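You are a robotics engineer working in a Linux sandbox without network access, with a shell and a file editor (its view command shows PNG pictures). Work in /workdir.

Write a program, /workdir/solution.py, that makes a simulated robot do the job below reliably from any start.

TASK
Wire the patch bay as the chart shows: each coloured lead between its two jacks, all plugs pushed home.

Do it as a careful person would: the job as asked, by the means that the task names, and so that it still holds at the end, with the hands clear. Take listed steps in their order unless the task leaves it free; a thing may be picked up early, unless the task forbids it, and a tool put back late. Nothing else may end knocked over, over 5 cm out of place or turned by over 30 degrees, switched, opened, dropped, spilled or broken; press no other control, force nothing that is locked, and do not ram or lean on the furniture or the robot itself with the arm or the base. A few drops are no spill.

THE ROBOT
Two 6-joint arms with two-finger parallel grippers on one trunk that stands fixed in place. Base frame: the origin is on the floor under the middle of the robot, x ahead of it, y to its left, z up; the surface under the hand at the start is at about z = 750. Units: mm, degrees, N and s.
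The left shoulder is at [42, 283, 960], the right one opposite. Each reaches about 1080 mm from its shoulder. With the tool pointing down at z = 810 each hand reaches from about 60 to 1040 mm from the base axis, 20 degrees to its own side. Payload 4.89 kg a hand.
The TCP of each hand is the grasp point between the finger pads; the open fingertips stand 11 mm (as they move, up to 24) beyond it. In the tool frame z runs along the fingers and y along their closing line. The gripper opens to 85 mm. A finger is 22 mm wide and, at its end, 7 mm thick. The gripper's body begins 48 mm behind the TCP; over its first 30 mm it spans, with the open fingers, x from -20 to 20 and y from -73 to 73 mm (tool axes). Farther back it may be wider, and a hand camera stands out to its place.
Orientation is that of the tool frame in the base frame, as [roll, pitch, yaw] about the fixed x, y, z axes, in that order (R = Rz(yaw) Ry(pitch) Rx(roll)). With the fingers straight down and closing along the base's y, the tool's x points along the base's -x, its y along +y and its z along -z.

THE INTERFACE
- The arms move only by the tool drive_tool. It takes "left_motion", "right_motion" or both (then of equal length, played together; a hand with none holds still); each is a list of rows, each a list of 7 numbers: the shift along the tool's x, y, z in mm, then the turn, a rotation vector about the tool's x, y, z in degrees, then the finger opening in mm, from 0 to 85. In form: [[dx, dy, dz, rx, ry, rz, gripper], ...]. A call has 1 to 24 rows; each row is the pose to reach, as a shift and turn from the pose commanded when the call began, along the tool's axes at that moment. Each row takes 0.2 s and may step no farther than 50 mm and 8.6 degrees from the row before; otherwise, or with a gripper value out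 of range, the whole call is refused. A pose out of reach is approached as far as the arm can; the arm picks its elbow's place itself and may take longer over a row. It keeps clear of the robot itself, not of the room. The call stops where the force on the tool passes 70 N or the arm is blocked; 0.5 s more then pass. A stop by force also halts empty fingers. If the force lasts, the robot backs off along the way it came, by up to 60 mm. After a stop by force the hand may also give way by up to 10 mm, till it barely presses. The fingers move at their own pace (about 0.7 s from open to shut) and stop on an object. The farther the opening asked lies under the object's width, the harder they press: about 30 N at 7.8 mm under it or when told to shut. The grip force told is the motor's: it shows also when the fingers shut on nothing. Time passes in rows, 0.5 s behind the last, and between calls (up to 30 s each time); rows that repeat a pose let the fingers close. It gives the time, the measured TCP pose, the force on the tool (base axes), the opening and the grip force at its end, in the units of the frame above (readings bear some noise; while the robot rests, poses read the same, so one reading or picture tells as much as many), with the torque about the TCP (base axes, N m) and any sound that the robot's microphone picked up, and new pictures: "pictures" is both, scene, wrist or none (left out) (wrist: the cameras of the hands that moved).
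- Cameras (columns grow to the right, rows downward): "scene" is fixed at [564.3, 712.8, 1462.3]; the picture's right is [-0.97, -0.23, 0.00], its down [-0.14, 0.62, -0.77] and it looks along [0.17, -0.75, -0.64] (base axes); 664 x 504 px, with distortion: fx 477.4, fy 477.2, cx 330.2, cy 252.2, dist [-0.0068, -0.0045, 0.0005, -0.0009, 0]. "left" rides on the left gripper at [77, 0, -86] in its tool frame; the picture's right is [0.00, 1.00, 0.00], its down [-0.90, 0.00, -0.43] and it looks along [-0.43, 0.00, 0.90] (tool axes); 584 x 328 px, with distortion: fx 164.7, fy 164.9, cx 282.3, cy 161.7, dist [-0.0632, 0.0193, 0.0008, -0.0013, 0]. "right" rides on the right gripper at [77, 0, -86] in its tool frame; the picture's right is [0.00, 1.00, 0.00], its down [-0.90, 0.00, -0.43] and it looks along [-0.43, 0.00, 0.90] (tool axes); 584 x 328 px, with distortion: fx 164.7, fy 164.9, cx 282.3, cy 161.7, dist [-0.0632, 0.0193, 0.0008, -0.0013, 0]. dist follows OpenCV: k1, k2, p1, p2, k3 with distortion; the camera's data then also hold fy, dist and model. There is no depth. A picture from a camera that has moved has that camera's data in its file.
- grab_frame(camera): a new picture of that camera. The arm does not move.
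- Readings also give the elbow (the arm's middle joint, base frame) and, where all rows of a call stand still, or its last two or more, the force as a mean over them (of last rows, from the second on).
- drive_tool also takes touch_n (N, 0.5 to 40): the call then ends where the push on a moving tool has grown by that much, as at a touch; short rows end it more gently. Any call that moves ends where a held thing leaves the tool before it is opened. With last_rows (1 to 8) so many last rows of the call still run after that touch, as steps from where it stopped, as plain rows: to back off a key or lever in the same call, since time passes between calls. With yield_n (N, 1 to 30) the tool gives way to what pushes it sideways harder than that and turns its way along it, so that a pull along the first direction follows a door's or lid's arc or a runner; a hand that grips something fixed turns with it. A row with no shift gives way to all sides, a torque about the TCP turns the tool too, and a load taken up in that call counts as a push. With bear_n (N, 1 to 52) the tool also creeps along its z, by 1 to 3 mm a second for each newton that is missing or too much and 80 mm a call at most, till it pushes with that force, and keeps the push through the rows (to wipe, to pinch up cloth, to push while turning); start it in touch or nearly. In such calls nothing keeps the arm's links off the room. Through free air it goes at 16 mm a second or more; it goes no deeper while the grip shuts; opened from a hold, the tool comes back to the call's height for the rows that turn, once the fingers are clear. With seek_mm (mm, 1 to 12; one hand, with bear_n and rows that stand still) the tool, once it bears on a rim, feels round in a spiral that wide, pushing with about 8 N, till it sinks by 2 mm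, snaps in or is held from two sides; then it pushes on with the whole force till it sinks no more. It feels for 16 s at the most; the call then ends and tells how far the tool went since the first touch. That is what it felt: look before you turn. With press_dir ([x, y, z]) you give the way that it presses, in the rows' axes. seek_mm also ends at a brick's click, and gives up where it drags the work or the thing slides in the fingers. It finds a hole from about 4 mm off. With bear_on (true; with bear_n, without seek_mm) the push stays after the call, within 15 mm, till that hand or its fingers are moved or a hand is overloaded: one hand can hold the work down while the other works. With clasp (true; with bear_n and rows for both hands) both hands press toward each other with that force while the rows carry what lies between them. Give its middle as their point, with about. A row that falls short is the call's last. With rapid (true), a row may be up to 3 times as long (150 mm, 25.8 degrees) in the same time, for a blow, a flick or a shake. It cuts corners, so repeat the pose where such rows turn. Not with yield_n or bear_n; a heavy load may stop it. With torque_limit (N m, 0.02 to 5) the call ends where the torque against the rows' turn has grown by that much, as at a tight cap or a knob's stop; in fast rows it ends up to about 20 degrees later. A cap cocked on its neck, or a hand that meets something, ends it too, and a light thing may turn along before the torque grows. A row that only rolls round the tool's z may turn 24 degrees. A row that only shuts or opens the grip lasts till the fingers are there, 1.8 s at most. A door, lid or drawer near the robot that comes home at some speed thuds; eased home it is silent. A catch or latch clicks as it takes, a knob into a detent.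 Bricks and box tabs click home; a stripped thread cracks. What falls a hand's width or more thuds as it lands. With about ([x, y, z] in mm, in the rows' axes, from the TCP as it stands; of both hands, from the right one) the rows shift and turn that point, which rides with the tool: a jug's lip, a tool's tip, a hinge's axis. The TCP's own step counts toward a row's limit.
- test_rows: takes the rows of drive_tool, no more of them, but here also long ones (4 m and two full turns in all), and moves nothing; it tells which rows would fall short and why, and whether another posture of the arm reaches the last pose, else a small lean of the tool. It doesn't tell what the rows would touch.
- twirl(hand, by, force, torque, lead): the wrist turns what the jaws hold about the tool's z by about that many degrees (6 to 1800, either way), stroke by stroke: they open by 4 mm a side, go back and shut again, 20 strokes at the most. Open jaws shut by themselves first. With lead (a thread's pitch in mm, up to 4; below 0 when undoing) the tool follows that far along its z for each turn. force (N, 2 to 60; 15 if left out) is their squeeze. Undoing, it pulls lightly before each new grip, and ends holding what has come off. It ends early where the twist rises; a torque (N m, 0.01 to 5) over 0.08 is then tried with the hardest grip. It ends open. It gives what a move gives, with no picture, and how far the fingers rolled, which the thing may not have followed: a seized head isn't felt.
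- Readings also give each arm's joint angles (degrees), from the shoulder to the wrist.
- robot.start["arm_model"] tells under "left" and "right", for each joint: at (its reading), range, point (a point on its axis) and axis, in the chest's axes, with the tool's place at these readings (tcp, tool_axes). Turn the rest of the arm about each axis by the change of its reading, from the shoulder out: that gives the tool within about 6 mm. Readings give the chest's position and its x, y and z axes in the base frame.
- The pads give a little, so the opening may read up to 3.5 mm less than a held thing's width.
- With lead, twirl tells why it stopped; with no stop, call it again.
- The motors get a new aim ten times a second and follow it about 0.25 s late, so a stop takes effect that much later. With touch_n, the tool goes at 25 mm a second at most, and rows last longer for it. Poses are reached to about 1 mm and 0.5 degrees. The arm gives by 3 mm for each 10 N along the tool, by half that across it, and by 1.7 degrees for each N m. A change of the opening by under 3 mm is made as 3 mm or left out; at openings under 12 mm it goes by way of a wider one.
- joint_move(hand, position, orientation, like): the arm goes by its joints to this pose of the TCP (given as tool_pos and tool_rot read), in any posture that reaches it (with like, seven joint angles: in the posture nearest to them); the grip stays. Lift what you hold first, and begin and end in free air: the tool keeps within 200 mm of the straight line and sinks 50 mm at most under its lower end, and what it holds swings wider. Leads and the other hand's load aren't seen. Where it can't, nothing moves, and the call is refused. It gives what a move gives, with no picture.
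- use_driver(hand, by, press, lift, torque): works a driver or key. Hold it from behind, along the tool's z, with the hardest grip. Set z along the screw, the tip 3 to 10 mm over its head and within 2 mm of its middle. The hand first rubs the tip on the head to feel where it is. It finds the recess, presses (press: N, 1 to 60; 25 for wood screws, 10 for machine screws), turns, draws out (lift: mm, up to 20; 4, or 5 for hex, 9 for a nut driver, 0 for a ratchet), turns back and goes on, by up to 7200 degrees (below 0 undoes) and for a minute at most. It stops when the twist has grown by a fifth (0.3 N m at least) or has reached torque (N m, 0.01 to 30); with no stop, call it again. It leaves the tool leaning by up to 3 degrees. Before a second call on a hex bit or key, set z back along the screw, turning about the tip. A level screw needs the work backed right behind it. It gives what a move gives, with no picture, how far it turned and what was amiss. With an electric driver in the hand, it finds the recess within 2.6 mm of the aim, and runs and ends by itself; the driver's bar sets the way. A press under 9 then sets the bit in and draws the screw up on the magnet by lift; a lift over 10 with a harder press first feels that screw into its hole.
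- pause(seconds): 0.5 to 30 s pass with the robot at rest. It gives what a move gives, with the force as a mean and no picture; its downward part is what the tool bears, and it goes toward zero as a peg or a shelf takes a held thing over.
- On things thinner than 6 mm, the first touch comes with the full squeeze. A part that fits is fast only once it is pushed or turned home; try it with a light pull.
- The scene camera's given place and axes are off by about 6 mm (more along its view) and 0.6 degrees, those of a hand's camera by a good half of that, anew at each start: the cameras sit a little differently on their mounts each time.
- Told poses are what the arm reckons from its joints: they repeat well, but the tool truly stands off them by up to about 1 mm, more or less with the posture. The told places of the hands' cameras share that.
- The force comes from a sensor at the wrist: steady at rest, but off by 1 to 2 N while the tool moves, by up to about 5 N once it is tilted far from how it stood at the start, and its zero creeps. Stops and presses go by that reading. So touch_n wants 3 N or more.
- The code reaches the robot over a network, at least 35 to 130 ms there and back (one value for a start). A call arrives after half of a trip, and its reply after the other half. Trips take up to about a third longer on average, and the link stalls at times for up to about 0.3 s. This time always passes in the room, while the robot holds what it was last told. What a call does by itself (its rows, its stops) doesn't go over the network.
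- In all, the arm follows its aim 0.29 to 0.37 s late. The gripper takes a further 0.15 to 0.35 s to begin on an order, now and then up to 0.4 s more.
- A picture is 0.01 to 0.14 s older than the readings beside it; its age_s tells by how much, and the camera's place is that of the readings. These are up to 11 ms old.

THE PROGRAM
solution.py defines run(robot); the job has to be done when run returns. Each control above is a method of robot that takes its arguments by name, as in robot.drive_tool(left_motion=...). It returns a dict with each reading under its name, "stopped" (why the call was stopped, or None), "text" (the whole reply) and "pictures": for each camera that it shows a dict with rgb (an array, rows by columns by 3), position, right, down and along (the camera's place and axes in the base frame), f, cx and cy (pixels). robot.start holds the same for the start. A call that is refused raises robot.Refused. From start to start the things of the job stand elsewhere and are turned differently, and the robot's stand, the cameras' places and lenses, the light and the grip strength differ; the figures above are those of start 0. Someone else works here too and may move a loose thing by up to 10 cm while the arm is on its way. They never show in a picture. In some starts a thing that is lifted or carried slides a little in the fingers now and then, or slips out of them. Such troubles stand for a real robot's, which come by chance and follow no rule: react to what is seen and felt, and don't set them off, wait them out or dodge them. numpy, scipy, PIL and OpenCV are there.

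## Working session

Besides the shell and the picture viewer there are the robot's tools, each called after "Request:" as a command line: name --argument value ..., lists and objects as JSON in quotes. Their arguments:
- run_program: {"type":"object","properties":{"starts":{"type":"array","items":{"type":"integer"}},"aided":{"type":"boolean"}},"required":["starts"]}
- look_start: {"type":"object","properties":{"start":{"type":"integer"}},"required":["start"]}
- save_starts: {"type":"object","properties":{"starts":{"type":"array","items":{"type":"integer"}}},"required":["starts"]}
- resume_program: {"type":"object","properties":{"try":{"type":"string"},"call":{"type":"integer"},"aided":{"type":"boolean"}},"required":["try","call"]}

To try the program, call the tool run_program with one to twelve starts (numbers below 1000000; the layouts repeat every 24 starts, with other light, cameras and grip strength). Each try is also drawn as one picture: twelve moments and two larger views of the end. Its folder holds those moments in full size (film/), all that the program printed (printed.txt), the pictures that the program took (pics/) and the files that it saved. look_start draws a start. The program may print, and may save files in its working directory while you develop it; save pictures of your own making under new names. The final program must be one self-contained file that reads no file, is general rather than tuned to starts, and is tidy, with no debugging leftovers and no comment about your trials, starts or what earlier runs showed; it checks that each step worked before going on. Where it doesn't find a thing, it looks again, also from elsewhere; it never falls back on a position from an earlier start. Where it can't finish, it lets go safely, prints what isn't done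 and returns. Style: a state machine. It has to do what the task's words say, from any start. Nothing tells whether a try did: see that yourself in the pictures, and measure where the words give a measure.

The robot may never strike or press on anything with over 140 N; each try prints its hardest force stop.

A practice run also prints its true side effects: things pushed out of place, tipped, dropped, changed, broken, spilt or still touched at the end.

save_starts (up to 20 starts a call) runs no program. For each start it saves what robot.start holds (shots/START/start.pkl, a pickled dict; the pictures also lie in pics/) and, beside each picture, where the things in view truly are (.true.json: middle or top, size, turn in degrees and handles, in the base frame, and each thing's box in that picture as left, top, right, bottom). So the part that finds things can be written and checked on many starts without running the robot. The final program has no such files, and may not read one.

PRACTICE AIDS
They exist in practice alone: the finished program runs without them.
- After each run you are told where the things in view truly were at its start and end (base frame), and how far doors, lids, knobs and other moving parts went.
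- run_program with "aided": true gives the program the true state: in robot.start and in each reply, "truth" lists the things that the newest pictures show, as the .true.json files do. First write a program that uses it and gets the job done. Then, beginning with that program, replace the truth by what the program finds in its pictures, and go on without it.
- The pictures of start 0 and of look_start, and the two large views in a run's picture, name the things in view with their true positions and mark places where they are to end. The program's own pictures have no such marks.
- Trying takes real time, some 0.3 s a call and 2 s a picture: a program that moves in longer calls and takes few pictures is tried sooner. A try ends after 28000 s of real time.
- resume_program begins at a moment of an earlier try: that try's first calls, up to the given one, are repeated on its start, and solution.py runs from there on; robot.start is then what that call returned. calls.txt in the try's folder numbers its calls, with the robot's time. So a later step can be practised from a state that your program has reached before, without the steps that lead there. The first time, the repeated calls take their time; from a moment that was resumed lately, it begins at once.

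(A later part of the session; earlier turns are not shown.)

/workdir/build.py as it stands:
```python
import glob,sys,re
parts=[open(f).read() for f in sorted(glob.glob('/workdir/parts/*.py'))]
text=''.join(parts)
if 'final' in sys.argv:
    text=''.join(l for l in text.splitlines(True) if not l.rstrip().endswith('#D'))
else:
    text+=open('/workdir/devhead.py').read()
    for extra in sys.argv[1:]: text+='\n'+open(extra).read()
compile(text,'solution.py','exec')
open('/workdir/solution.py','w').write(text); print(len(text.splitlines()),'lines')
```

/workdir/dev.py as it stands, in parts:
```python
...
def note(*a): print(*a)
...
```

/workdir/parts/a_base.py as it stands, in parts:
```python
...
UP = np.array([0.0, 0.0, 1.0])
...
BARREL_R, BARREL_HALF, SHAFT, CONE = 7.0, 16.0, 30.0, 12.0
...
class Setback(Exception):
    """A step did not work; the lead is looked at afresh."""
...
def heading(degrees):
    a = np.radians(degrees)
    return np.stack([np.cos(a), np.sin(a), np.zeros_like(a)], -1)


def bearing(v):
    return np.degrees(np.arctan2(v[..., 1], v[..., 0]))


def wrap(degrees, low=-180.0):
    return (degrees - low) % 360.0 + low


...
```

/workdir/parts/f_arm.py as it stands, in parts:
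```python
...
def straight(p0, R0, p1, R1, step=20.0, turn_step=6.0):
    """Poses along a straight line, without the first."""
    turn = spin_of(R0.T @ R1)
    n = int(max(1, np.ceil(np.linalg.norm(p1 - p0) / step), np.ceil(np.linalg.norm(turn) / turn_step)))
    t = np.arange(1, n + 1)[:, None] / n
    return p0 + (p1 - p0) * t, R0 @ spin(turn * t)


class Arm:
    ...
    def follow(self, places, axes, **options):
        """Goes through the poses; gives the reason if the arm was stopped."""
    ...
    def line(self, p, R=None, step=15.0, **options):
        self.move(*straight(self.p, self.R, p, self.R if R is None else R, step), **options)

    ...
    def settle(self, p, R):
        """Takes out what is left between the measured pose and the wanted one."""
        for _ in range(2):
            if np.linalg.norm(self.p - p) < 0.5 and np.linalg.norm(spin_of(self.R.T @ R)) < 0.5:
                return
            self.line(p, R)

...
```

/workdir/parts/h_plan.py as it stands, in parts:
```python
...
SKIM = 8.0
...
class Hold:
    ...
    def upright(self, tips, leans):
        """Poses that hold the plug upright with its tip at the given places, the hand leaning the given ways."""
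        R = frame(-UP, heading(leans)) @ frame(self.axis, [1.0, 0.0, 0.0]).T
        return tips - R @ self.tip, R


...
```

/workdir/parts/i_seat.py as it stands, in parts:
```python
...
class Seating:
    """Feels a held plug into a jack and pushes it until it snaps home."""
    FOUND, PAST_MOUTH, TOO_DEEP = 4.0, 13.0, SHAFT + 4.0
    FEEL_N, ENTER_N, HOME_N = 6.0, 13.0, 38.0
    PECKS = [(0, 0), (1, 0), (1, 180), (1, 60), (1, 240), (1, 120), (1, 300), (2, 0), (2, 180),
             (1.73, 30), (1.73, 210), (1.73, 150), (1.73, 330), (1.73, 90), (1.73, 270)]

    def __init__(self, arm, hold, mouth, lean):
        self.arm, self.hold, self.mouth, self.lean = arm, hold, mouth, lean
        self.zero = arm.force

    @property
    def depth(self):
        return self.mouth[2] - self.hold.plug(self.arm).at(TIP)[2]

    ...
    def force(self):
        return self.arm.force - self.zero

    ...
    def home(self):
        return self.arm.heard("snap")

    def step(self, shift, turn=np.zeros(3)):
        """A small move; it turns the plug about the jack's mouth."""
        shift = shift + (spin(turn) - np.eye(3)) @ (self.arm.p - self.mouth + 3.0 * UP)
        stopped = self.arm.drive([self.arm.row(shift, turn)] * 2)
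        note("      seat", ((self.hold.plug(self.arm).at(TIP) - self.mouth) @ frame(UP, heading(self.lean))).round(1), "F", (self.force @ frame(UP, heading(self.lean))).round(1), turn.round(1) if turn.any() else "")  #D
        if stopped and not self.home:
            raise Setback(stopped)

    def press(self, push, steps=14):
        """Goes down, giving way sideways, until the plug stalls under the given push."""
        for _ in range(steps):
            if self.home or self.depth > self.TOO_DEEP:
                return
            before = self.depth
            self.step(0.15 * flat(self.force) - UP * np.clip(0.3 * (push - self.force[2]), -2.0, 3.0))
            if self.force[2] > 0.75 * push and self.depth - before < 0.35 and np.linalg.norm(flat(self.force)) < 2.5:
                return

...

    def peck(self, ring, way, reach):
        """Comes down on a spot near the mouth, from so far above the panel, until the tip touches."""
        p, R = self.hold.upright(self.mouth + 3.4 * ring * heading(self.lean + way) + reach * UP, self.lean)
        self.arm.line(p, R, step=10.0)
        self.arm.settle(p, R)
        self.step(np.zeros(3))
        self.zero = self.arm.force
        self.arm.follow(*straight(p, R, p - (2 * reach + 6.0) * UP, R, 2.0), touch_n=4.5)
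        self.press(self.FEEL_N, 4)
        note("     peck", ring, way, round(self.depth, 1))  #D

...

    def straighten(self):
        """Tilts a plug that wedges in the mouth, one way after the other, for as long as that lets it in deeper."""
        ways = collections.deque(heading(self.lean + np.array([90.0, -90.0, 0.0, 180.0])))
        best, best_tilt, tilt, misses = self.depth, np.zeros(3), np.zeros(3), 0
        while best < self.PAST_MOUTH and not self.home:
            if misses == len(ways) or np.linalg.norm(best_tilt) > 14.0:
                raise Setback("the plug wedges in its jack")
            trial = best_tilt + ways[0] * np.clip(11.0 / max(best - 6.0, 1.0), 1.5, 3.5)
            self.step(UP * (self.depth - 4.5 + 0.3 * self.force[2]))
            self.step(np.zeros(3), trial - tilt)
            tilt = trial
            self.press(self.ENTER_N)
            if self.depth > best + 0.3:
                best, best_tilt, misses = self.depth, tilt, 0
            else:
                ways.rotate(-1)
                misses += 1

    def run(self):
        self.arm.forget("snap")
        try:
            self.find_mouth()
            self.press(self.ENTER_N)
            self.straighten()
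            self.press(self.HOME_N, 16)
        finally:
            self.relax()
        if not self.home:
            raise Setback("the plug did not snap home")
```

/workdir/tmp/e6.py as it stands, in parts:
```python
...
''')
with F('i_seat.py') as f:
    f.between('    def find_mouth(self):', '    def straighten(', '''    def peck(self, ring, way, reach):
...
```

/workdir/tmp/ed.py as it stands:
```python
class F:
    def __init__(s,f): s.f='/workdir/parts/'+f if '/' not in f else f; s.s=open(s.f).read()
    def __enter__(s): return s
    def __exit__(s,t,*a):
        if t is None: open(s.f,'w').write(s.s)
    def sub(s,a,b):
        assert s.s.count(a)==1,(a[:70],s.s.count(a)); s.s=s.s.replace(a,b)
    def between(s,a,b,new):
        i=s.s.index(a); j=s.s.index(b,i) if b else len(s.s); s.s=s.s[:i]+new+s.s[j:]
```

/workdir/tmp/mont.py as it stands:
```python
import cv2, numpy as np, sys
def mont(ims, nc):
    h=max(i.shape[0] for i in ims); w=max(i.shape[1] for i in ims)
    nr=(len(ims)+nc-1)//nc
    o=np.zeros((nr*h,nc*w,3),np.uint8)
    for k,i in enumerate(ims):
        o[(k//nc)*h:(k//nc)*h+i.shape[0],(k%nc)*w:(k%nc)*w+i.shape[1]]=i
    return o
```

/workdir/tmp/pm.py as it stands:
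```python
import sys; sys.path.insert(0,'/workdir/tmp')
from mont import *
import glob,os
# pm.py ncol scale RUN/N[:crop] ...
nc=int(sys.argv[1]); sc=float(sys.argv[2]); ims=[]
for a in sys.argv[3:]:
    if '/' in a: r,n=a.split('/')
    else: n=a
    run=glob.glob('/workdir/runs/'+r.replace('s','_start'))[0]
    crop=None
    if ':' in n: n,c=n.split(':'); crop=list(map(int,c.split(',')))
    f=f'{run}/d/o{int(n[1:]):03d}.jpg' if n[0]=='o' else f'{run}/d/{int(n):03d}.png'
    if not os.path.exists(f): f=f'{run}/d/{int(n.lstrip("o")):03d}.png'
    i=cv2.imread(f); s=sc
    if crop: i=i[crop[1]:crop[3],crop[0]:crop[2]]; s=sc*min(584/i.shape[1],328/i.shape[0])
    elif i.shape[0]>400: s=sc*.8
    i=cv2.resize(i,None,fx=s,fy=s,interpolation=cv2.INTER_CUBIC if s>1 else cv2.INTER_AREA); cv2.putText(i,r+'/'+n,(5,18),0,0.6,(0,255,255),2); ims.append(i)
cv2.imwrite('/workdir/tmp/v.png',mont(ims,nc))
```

```bash
cd /workdir && python3 tmp/pm.py 2 1.3 018s5/176 018s7/199 018s12/185 018s12/184 && cat dev.py | head -80
```

```text
import glob,sys,pickle,json,time
def note(*a): print(*a)
for f in sorted(glob.glob('/workdir/parts/*.py')): exec(compile(open(f).read(),f,'exec'))
sys.path.insert(0,'/workdir/tmp')
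from mont import mont
np.set_printoptions(suppress=True,linewidth=160,legacy="1.25")
def start_views(s):
    st=pickle.load(open(f'/workdir/shots/{s}/start.pkl','rb'))
    return st,[View(Camera(n,st['pictures'][n]),st['pictures'][n],None if n=='scene' else 85) for n in ('scene','left','right')]
def ld(run,n): return pickle.load(open(glob.glob(f'/workdir/runs/{run}*')[0]+f'/{n}.pkl','rb'))
def bgr(v): return np.ascontiguousarray((np.clip(v.rgb,0,1)*255).astype(np.uint8)[...,::-1])
class Fake:
    def __init__(s,st): s.start=st
def put(arm,p,R):
    arm.read({arm.name+'_tool_pos':p,arm.name+'_tool_rot':Rotation.from_matrix(R).as_euler('xyz',degrees=True),arm.name+'_ft_force':[0,0,0],arm.name+'_gripper_width':28})
def fake_space(s):
    st,vs=start_views(s); T=Table(vs); V=vs[0]; arms=[Arm(Fake(st),n) for n in ('left','right')]; sp=Space(arms,T)
    sp.chart=search_chart(V,T.point(T.front+400,(T.left+T.right)/2),360,bearing(T.axes[:,0])-90+np.arange(-40,41,2.))[0]
    sp.bay=search_bay([V],T.point(T.front+280,(T.left+T.right)/2),300,bearing(T.axes[:,0])-90+np.arange(-35,36,1.),{})[0]
    sp.mark(V)
    for a in arms: put(a,*sp.rest_pose(a))
    return sp,V,sp.chart.read(V)
def draw(v,leads={},plugs=(),scale=1.0):
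    im=cv2.resize(bgr(v),None,fx=scale,fy=scale,interpolation=cv2.INTER_CUBIC)
    def px(p): return tuple(np.clip((v.project(p)+.5)*scale-.5,-5000,5000).round().astype(int).tolist())
    ps=list(plugs)
    for c,l in leads.items():
        for b in l.cord: cv2.circle(im,px(b[:3]),1,(255,0,255),-1)
        ps+=l.plugs
    for p in ps:
        cv2.line(im,px(p.at(-16.)),px(p.at(16.)),(255,255,0),1); cv2.circle(im,px(p.at(TIP)),2,(0,255,255),1)
    return im
def cmp_plug(p,truth):
    if not truth: return None
    c,a=min(truth,key=lambda q:np.linalg.norm(q[0]-p.centre)); d=p.centre-c; al=d@a
    return f'along {al:.1f} off {(d-al*a).round(1)} ang {angle_between(a,p.axis):.1f} score {p.score:.2f}'
def rundir(run): return (glob.glob(f'/workdir/runs/{run}')+sorted(glob.glob(f'/workdir/runs/{run}*')))[0]
def dd(run,n):
    r=rundir(run); d=pickle.load(open(f'{r}/d/{n:03d}.pkl','rb')); d['rgb']=cv2.imread(f'{r}/d/{n:03d}.png')[...,::-1].copy(); return d
def restore(run,n):
    """space with the state at picture n"""
    d=dd(run,n); s=int(rundir(run).split('start')[-1].split('_')[0])
    st=pickle.load(open(f'/workdir/shots/{s%24}/start.pkl','rb'))
    T=Table.__new__(Table); vars(T).update(d['table'])
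    arms=[Arm(Fake(st),k) for k in ('left','right')]; sp=Space(arms,T)
    sp.bay=Bay(*d['bay']); sp.chart=Chart(*d['chart']); sp.seated=d['seated']; sp.loose={c:Plug(*v) for c,v in d['loose'].items()}
    sp.sags={c:Sag(*v) for c,v in d.get('sags',{}).items()}
    sp.lying={c:Lead(cord,[Plug(*p) for p in ps]) for c,(cord,ps) in d['lying'].items()}
    for _ in range(2):
        for a in arms: put(a,*sp.rest_pose(a)); a.stand_by()
    for a in arms: put(a,*d['arms'][a.name][:2]); a.width=d['arms'][a.name][2]
    return sp
def rview(run,n,sp=None):
    d=dd(run,n); cam=Camera(d['cam'],d); cam.mount=d['mount']; cam.gain=d['gain']; cam.mat_share=2.; cam.mat_level=d['mat_level']
    v=View(cam,d,None if d['cam']=='scene' else d['arms'][d['cam']][2]); v.truth=d['truth']; v.n=n; v.d=d
    if sp:
        keep=[(a.p,a.R,a.width) for a in sp.arms]
        for a in sp.arms: put(a,*d['arms'][a.name][:2])
        sp.mark(v,next((a for a in sp.arms if a.name==d['cam']),None))
        for a,k in zip(sp.arms,keep): put(a,*k[:2]); a.width=k[2]
    return v
W={'red': [(0, 0), (1, 1)], 'blue': [(0, 1), (1, 0)], 'yellow': [(0, 2), (1, 3)], 'green': [(0, 3), (1, 5)], 'white': [(0, 4), (1, 4)], 'purple': [(0, 6), (1, 7)], 'orange': [(0, 7), (1, 6)]}
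BGR={'red':(0,0,255),'blue':(255,80,0),'yellow':(0,230,230),'green':(0,180,0),'white':(255,255,255),'purple':(200,0,160),'orange':(0,130,255)}
def topmap(sp,extra=(),sc=1.0):
    T=sp.table; im=np.full((int(760*sc),int(1400*sc),3),60,np.uint8)
    def px(p): q=np.asarray(p)@T.axes; return int((T.left+30-q[1])*sc),int((T.front+680-q[0])*sc)
    cv2.rectangle(im,px(T.point(T.front,T.left)),px(T.point(T.back,T.right)),(90,110,90),-1)
    for b in sp.fixtures():
        for p in b.rim(4.): cv2.circle(im,px(p),1,(0,0,0),-1)
    for j in JACKS: cv2.circle(im,px(sp.bay.jack(j)),int(6*sc),BGR.get(sp.seated.get(j),(150,150,150)),-1 if j in sp.seated else 1)
    for c,l in sp.lying.items():
        for b in l.beads: cv2.circle(im,px(b[:3]),int(b[3]*sc),BGR[c],1)
    for p in extra: cv2.circle(im,px(p),2,(255,0,255),-1)
    return im
def dump(*a): pass
def show(*a): pass
def against(*a): return ''
def fake_work(sp):
    w=Work.__new__(Work); w.space=sp; w.arms=sp.arms; return w
exec('def _truth'+open('/workdir/devhead.py').read().split('def _truth')[1].split('def dump')[0])
```

View /workdir/tmp/v.png

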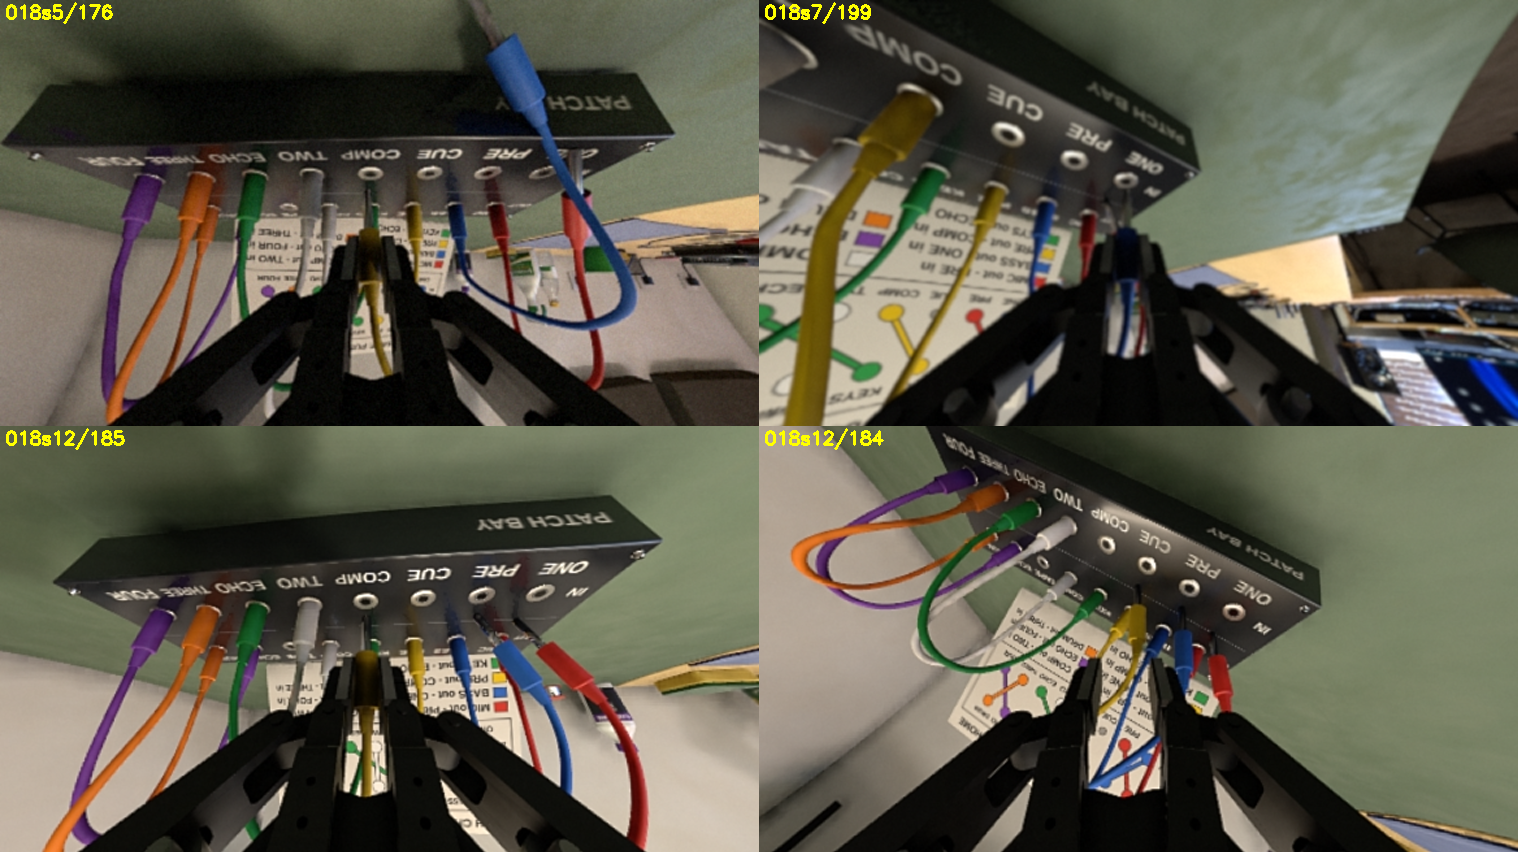

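```bash
cd /workdir && grep -E "p(19|20|21)\]" runs/018_start3/log.txt | cut -c1-220 | head -40; tmp/lg2 018_start3 128 134 150; tmp/lg2 018_start19 170 184 150; tmp/lg2 018_start20 208 226 190
```

```text
[ 148.2 c42 p19] STATE plan_lead red
[ 148.2 c42 p19]   direct 4.6 least 2.3 2 plugs ('left', 45.0, 2.4, 90, (2.2481217399752804, 105.0))
[ 148.2 c42 p19] STATE take_first red
[ 148.2 c42 p19]     route  left [0, 17, 15, 1] [(2.7, 0.1), (0.5, 0.1), (2.8, 0.9)]
[ 161.1 c45 p20]    last look [-0.1  0.3  0. ] 0.1 1.01 1.0 | TRUE along -0.9 off [ 0.5  0.2 -0. ] ang 0.8
[ 167.2 c48 p20]    width 13.9 36.9 [ 1.   0.  -0.3] [2.9 0.6 0.8]
[ 168.7 c49 p20] STATE bring_first red
[ 168.7 c49 p20]     route  left [0, 4, 1] [(7.4, 1.2), (1.6, 0.3)]
[ 187.7 c51 p20]     tug stopped in row 24 (left hand): the force on the tool changed by as much as was asked; the commanded pose now lies on the [-0.4  0.1 -0.4] [1.  1.  0.7] [ 341.  639. 1024.] 23
[ 194.6 c53 p20]     tug stopped in row 14 (left hand): the force on the tool changed by as much as was asked; the commanded pose now lies on the [ 0.7 -1.7 -0.5] [ 0.5 -0.8 -0.3] [ 395.  625. 1011.] 30
[ 202.5 c55 p20]     tug stopped in row 11 (left hand): the force on the tool changed by as much as was asked; the commanded pose now lies on the [-0.8 -4.5 -0.8] [-0.3 -2.4 -0.4] [ 452.  622. 1021.] 36
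[ 202.5 c55 p20] SETBACK a cord holds the hand back
[ 202.5 c55 p20] STATE recover red
[ 202.5 c55 p20]     route  left [0, 1] [(2.4, 0.2)]
[ 227.1 c63 p21] STATE choose_lead red
[ 227.1 c63 p21]     route  left [0, 1] [(2.2, 0.1)]
 | p130 2nd [-16, -43, 25, 0.66, [0.47, -0.15
c625 p131 check_second blue | p131 SETBACK no free way was found
c626 p132 check_second red | p134 2nd [-17, -43, 28, 0.79, [0.03, -0.14
 | p170 peck 1 0 9.0 | p170 <snap']
c956 p172 take_second blue | p175 2nd [13, -80, -4, 0.91, [0.88, -0.41 | p175 second plan 28.2 left 45.0 26.2 28.0 leans [-58, -58, -58] [[0, -96], [-20, -80], [-40, -64]] | p175 after red 1000.0 | p176 last look [ 0.3 -0.1 -0.2] 0.5 0.85 1.0 | TRUE along 0.2 off [-0.9 0.1 0.1] ang 7.5 | p176 width 3.2 41.1 [-0.1 -0.2 -0.6] [ 0.2 2.2 -0.4] | p176 SETBACK the fingers stopped at 3 mm
c975 p177 check_second red | p180 2nd [-29, -29, 25, 0.84, [0.42, -0.15
c984 p181 check_second blue | p184 2nd [38, -93, -3, 0.87, [0.86, -0.45

c1014 p209 take_second blue | p212 2nd [-29, -43, 25, 0.9, [0.45, -0.08 | p212 second plan 6.2 right 35.0 3.7 28.0 leans [-46, -61, -76, -76] [[-20, -64], [-20, -64], [-20, -64], [-40, -64]] | p213 last look [ 0.1 0. -0.1] 0.5 0.95 1.0 | TRUE along 1.4 off [ 2.4 -0.3 1. ] ang 23.9 | p213 width 14.1 26.9 [-0. -0.6 0.1] [1.2 0.3 1.7] | p213 tug stopped in row 14 (right hand): the force on the tool changed by as much as was asked; the commanded pose now lies on th [ 4.1 0.2 -0.7] [ 2.6 -0.2 1.3] [834. 14. 872.] 11 | p213 SETBACK a cord holds the hand back
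c1035 p214 check_second blue | p217 2nd [-36, -44, 27, 0.83, [0.25, -0.27
c1044 p218 take_second blue | p221 2nd [-36, -44, 26, 0.83, [0.25, -0.26 | p221 second plan 5.8 right 35.0 4.0 28.0 leans [-46, -61] [[-40, -64], [-40, -64]] | p222 last look [0. 0. 0.] 1.3 0.97 1.0 | TRUE along 1.3 off [ 3. -2.2 1.3] ang 25.8 | p222 width 14.1 26.7 [-0.1 -0.2 0.6] [ 2.1 -0.7 0.8] | p223 peck 0 0 10.8 | p223 <snap']
c1092 p225 take_second red
```

```bash
cd /workdir && python3 tmp/pm.py 3 0.9 018s3/19 018s3/20 018s3/21 018s19/175 018s19/176 018s19/178 018s20/212 018s20/213 018s20/215
```

```text
(no output)
```

View /workdir/tmp/v.png

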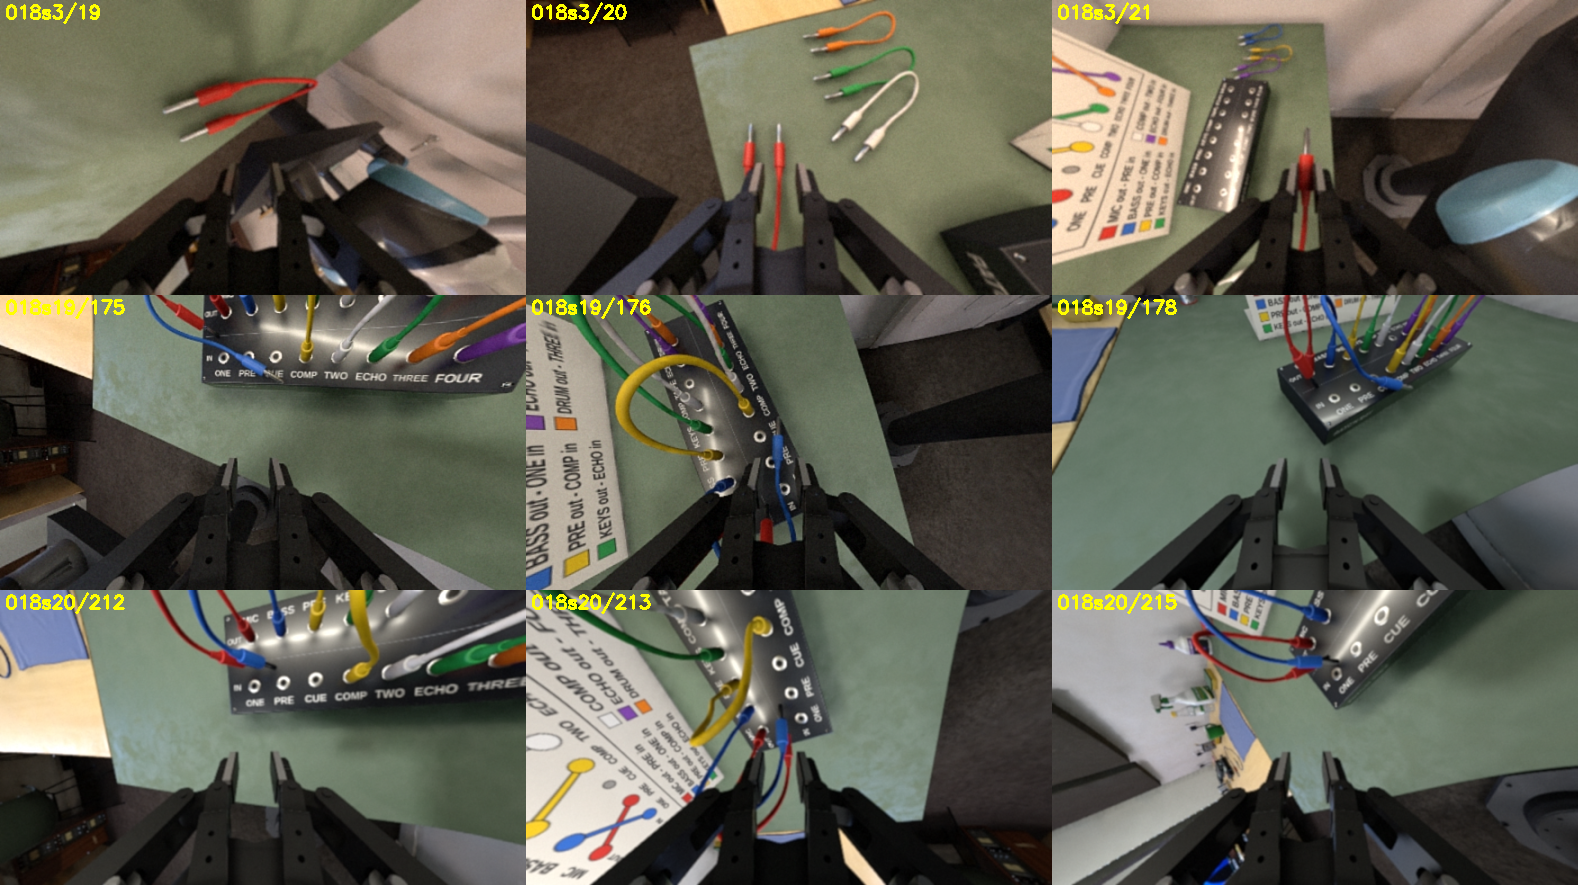

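```bash
cd /workdir/tmp && cat > e7.py <<'EOF'
from ed import F
with F('i_seat.py') as f:
    f.sub('''    """Feels a held plug into a jack and pushes it until it snaps home."""
    FOUND, PAST_MOUTH, TOO_DEEP = 4.0, 13.0, SHAFT + 4.0
    FEEL_N, ENTER_N, HOME_N = 6.0, 13.0, 38.0
    PECKS = [(0, 0), (1, 0), (1, 180), (1, 60), (1, 240), (1, 120), (1, 300), (2, 0), (2, 180),
             (1.73, 30), (1.73, 210), (1.73, 150), (1.73, 330), (1.73, 90), (1.73, 270)]
''','''    """Feels a held plug into a jack and pushes it until it has snapped in and goes no deeper."""
    ON_RIM, FOUND, PAST_MOUTH, TOO_DEEP = 0.9, 4.0, 13.0, SHAFT + 4.0
    FEEL_N, ENTER_N, SNAP_N, BOTTOM_N = 6.0, 13.0, 38.0, 22.0
    PECKS = [(0.0, 0), (3.4, 0), (3.4, 180), (3.4, 60), (3.4, 240), (3.4, 120), (3.4, 300), (6.8, 0), (6.8, 180), (5.9, 30),
             (5.9, 210), (5.9, 150), (5.9, 330), (5.9, 90), (5.9, 270), (10.2, 0), (10.2, 180), (9.0, 19), (9.0, 199), (9.0, 161), (9.0, 341)]
''')
    f.sub('''            if self.home or self.depth > self.TOO_DEEP:
                return
            before = self.depth
''','''            if self.depth > self.TOO_DEEP:
                return
            before, push = self.depth, self.BOTTOM_N if self.home else push
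''')
    f.between('    def peck(self','    def straighten','''    def peck(self, offset, reach):
        """Comes down on a spot near the mouth, from so far above the panel, until the tip touches."""
        p, R = self.hold.upright(self.mouth + offset + reach * UP, self.lean)
        self.arm.line(p, R, step=10.0)
        self.arm.settle(p, R)
        self.step(np.zeros(3))
        self.zero = self.arm.force
        self.arm.follow(*straight(p, R, p - (2 * reach + 6.0) * UP, R, 2.0), touch_n=4.5)
        self.press(self.FEEL_N, 4)
        note("     peck", round(np.linalg.norm(offset), 1), round(wrap(bearing(offset) - self.lean, 0.0)), round(self.depth, 1))  #D

    def find_mouth(self):
        """A first touch beside the jack tells how far the plug truly stands out of the fingers.

        Spots where the tip sinks a little lie on the mouth's rim; their middle is tried next."""
        self.peck(9.5 * heading(self.lean + 90.0), SKIM)
        self.hold.centre -= self.depth * self.hold.axis
        offsets, rim = [distance * heading(self.lean + way) for distance, way in self.PECKS], []
        while offsets:
            offset = offsets.pop(0)
            self.step(UP * (3.0 + self.depth + 0.3 * self.force[2]))
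            self.peck(offset, 4.0)
            if self.depth > self.FOUND:
                return
            if self.depth > self.ON_RIM:
                rim.append(offset)
                if 1 < len(rim) < 6:
                    offsets.insert(0, np.mean(rim, axis=0))
        raise Setback("the plug does not find its jack")

''')
    f.sub('self.press(self.HOME_N, 16)','self.press(self.SNAP_N, 20)')
EOF
python3 e7.py; sed -n '/def peck/,/def straighten/p' ../parts/i_seat.py | tail -5; cd ..; python3 build.py tmp/x_abort.py
```

```text
                if 1 < len(rim) < 6:
                    offsets.insert(0, np.mean(rim, axis=0))
        raise Setback("the plug does not find its jack")

    def straighten(self):
2730 lines
```

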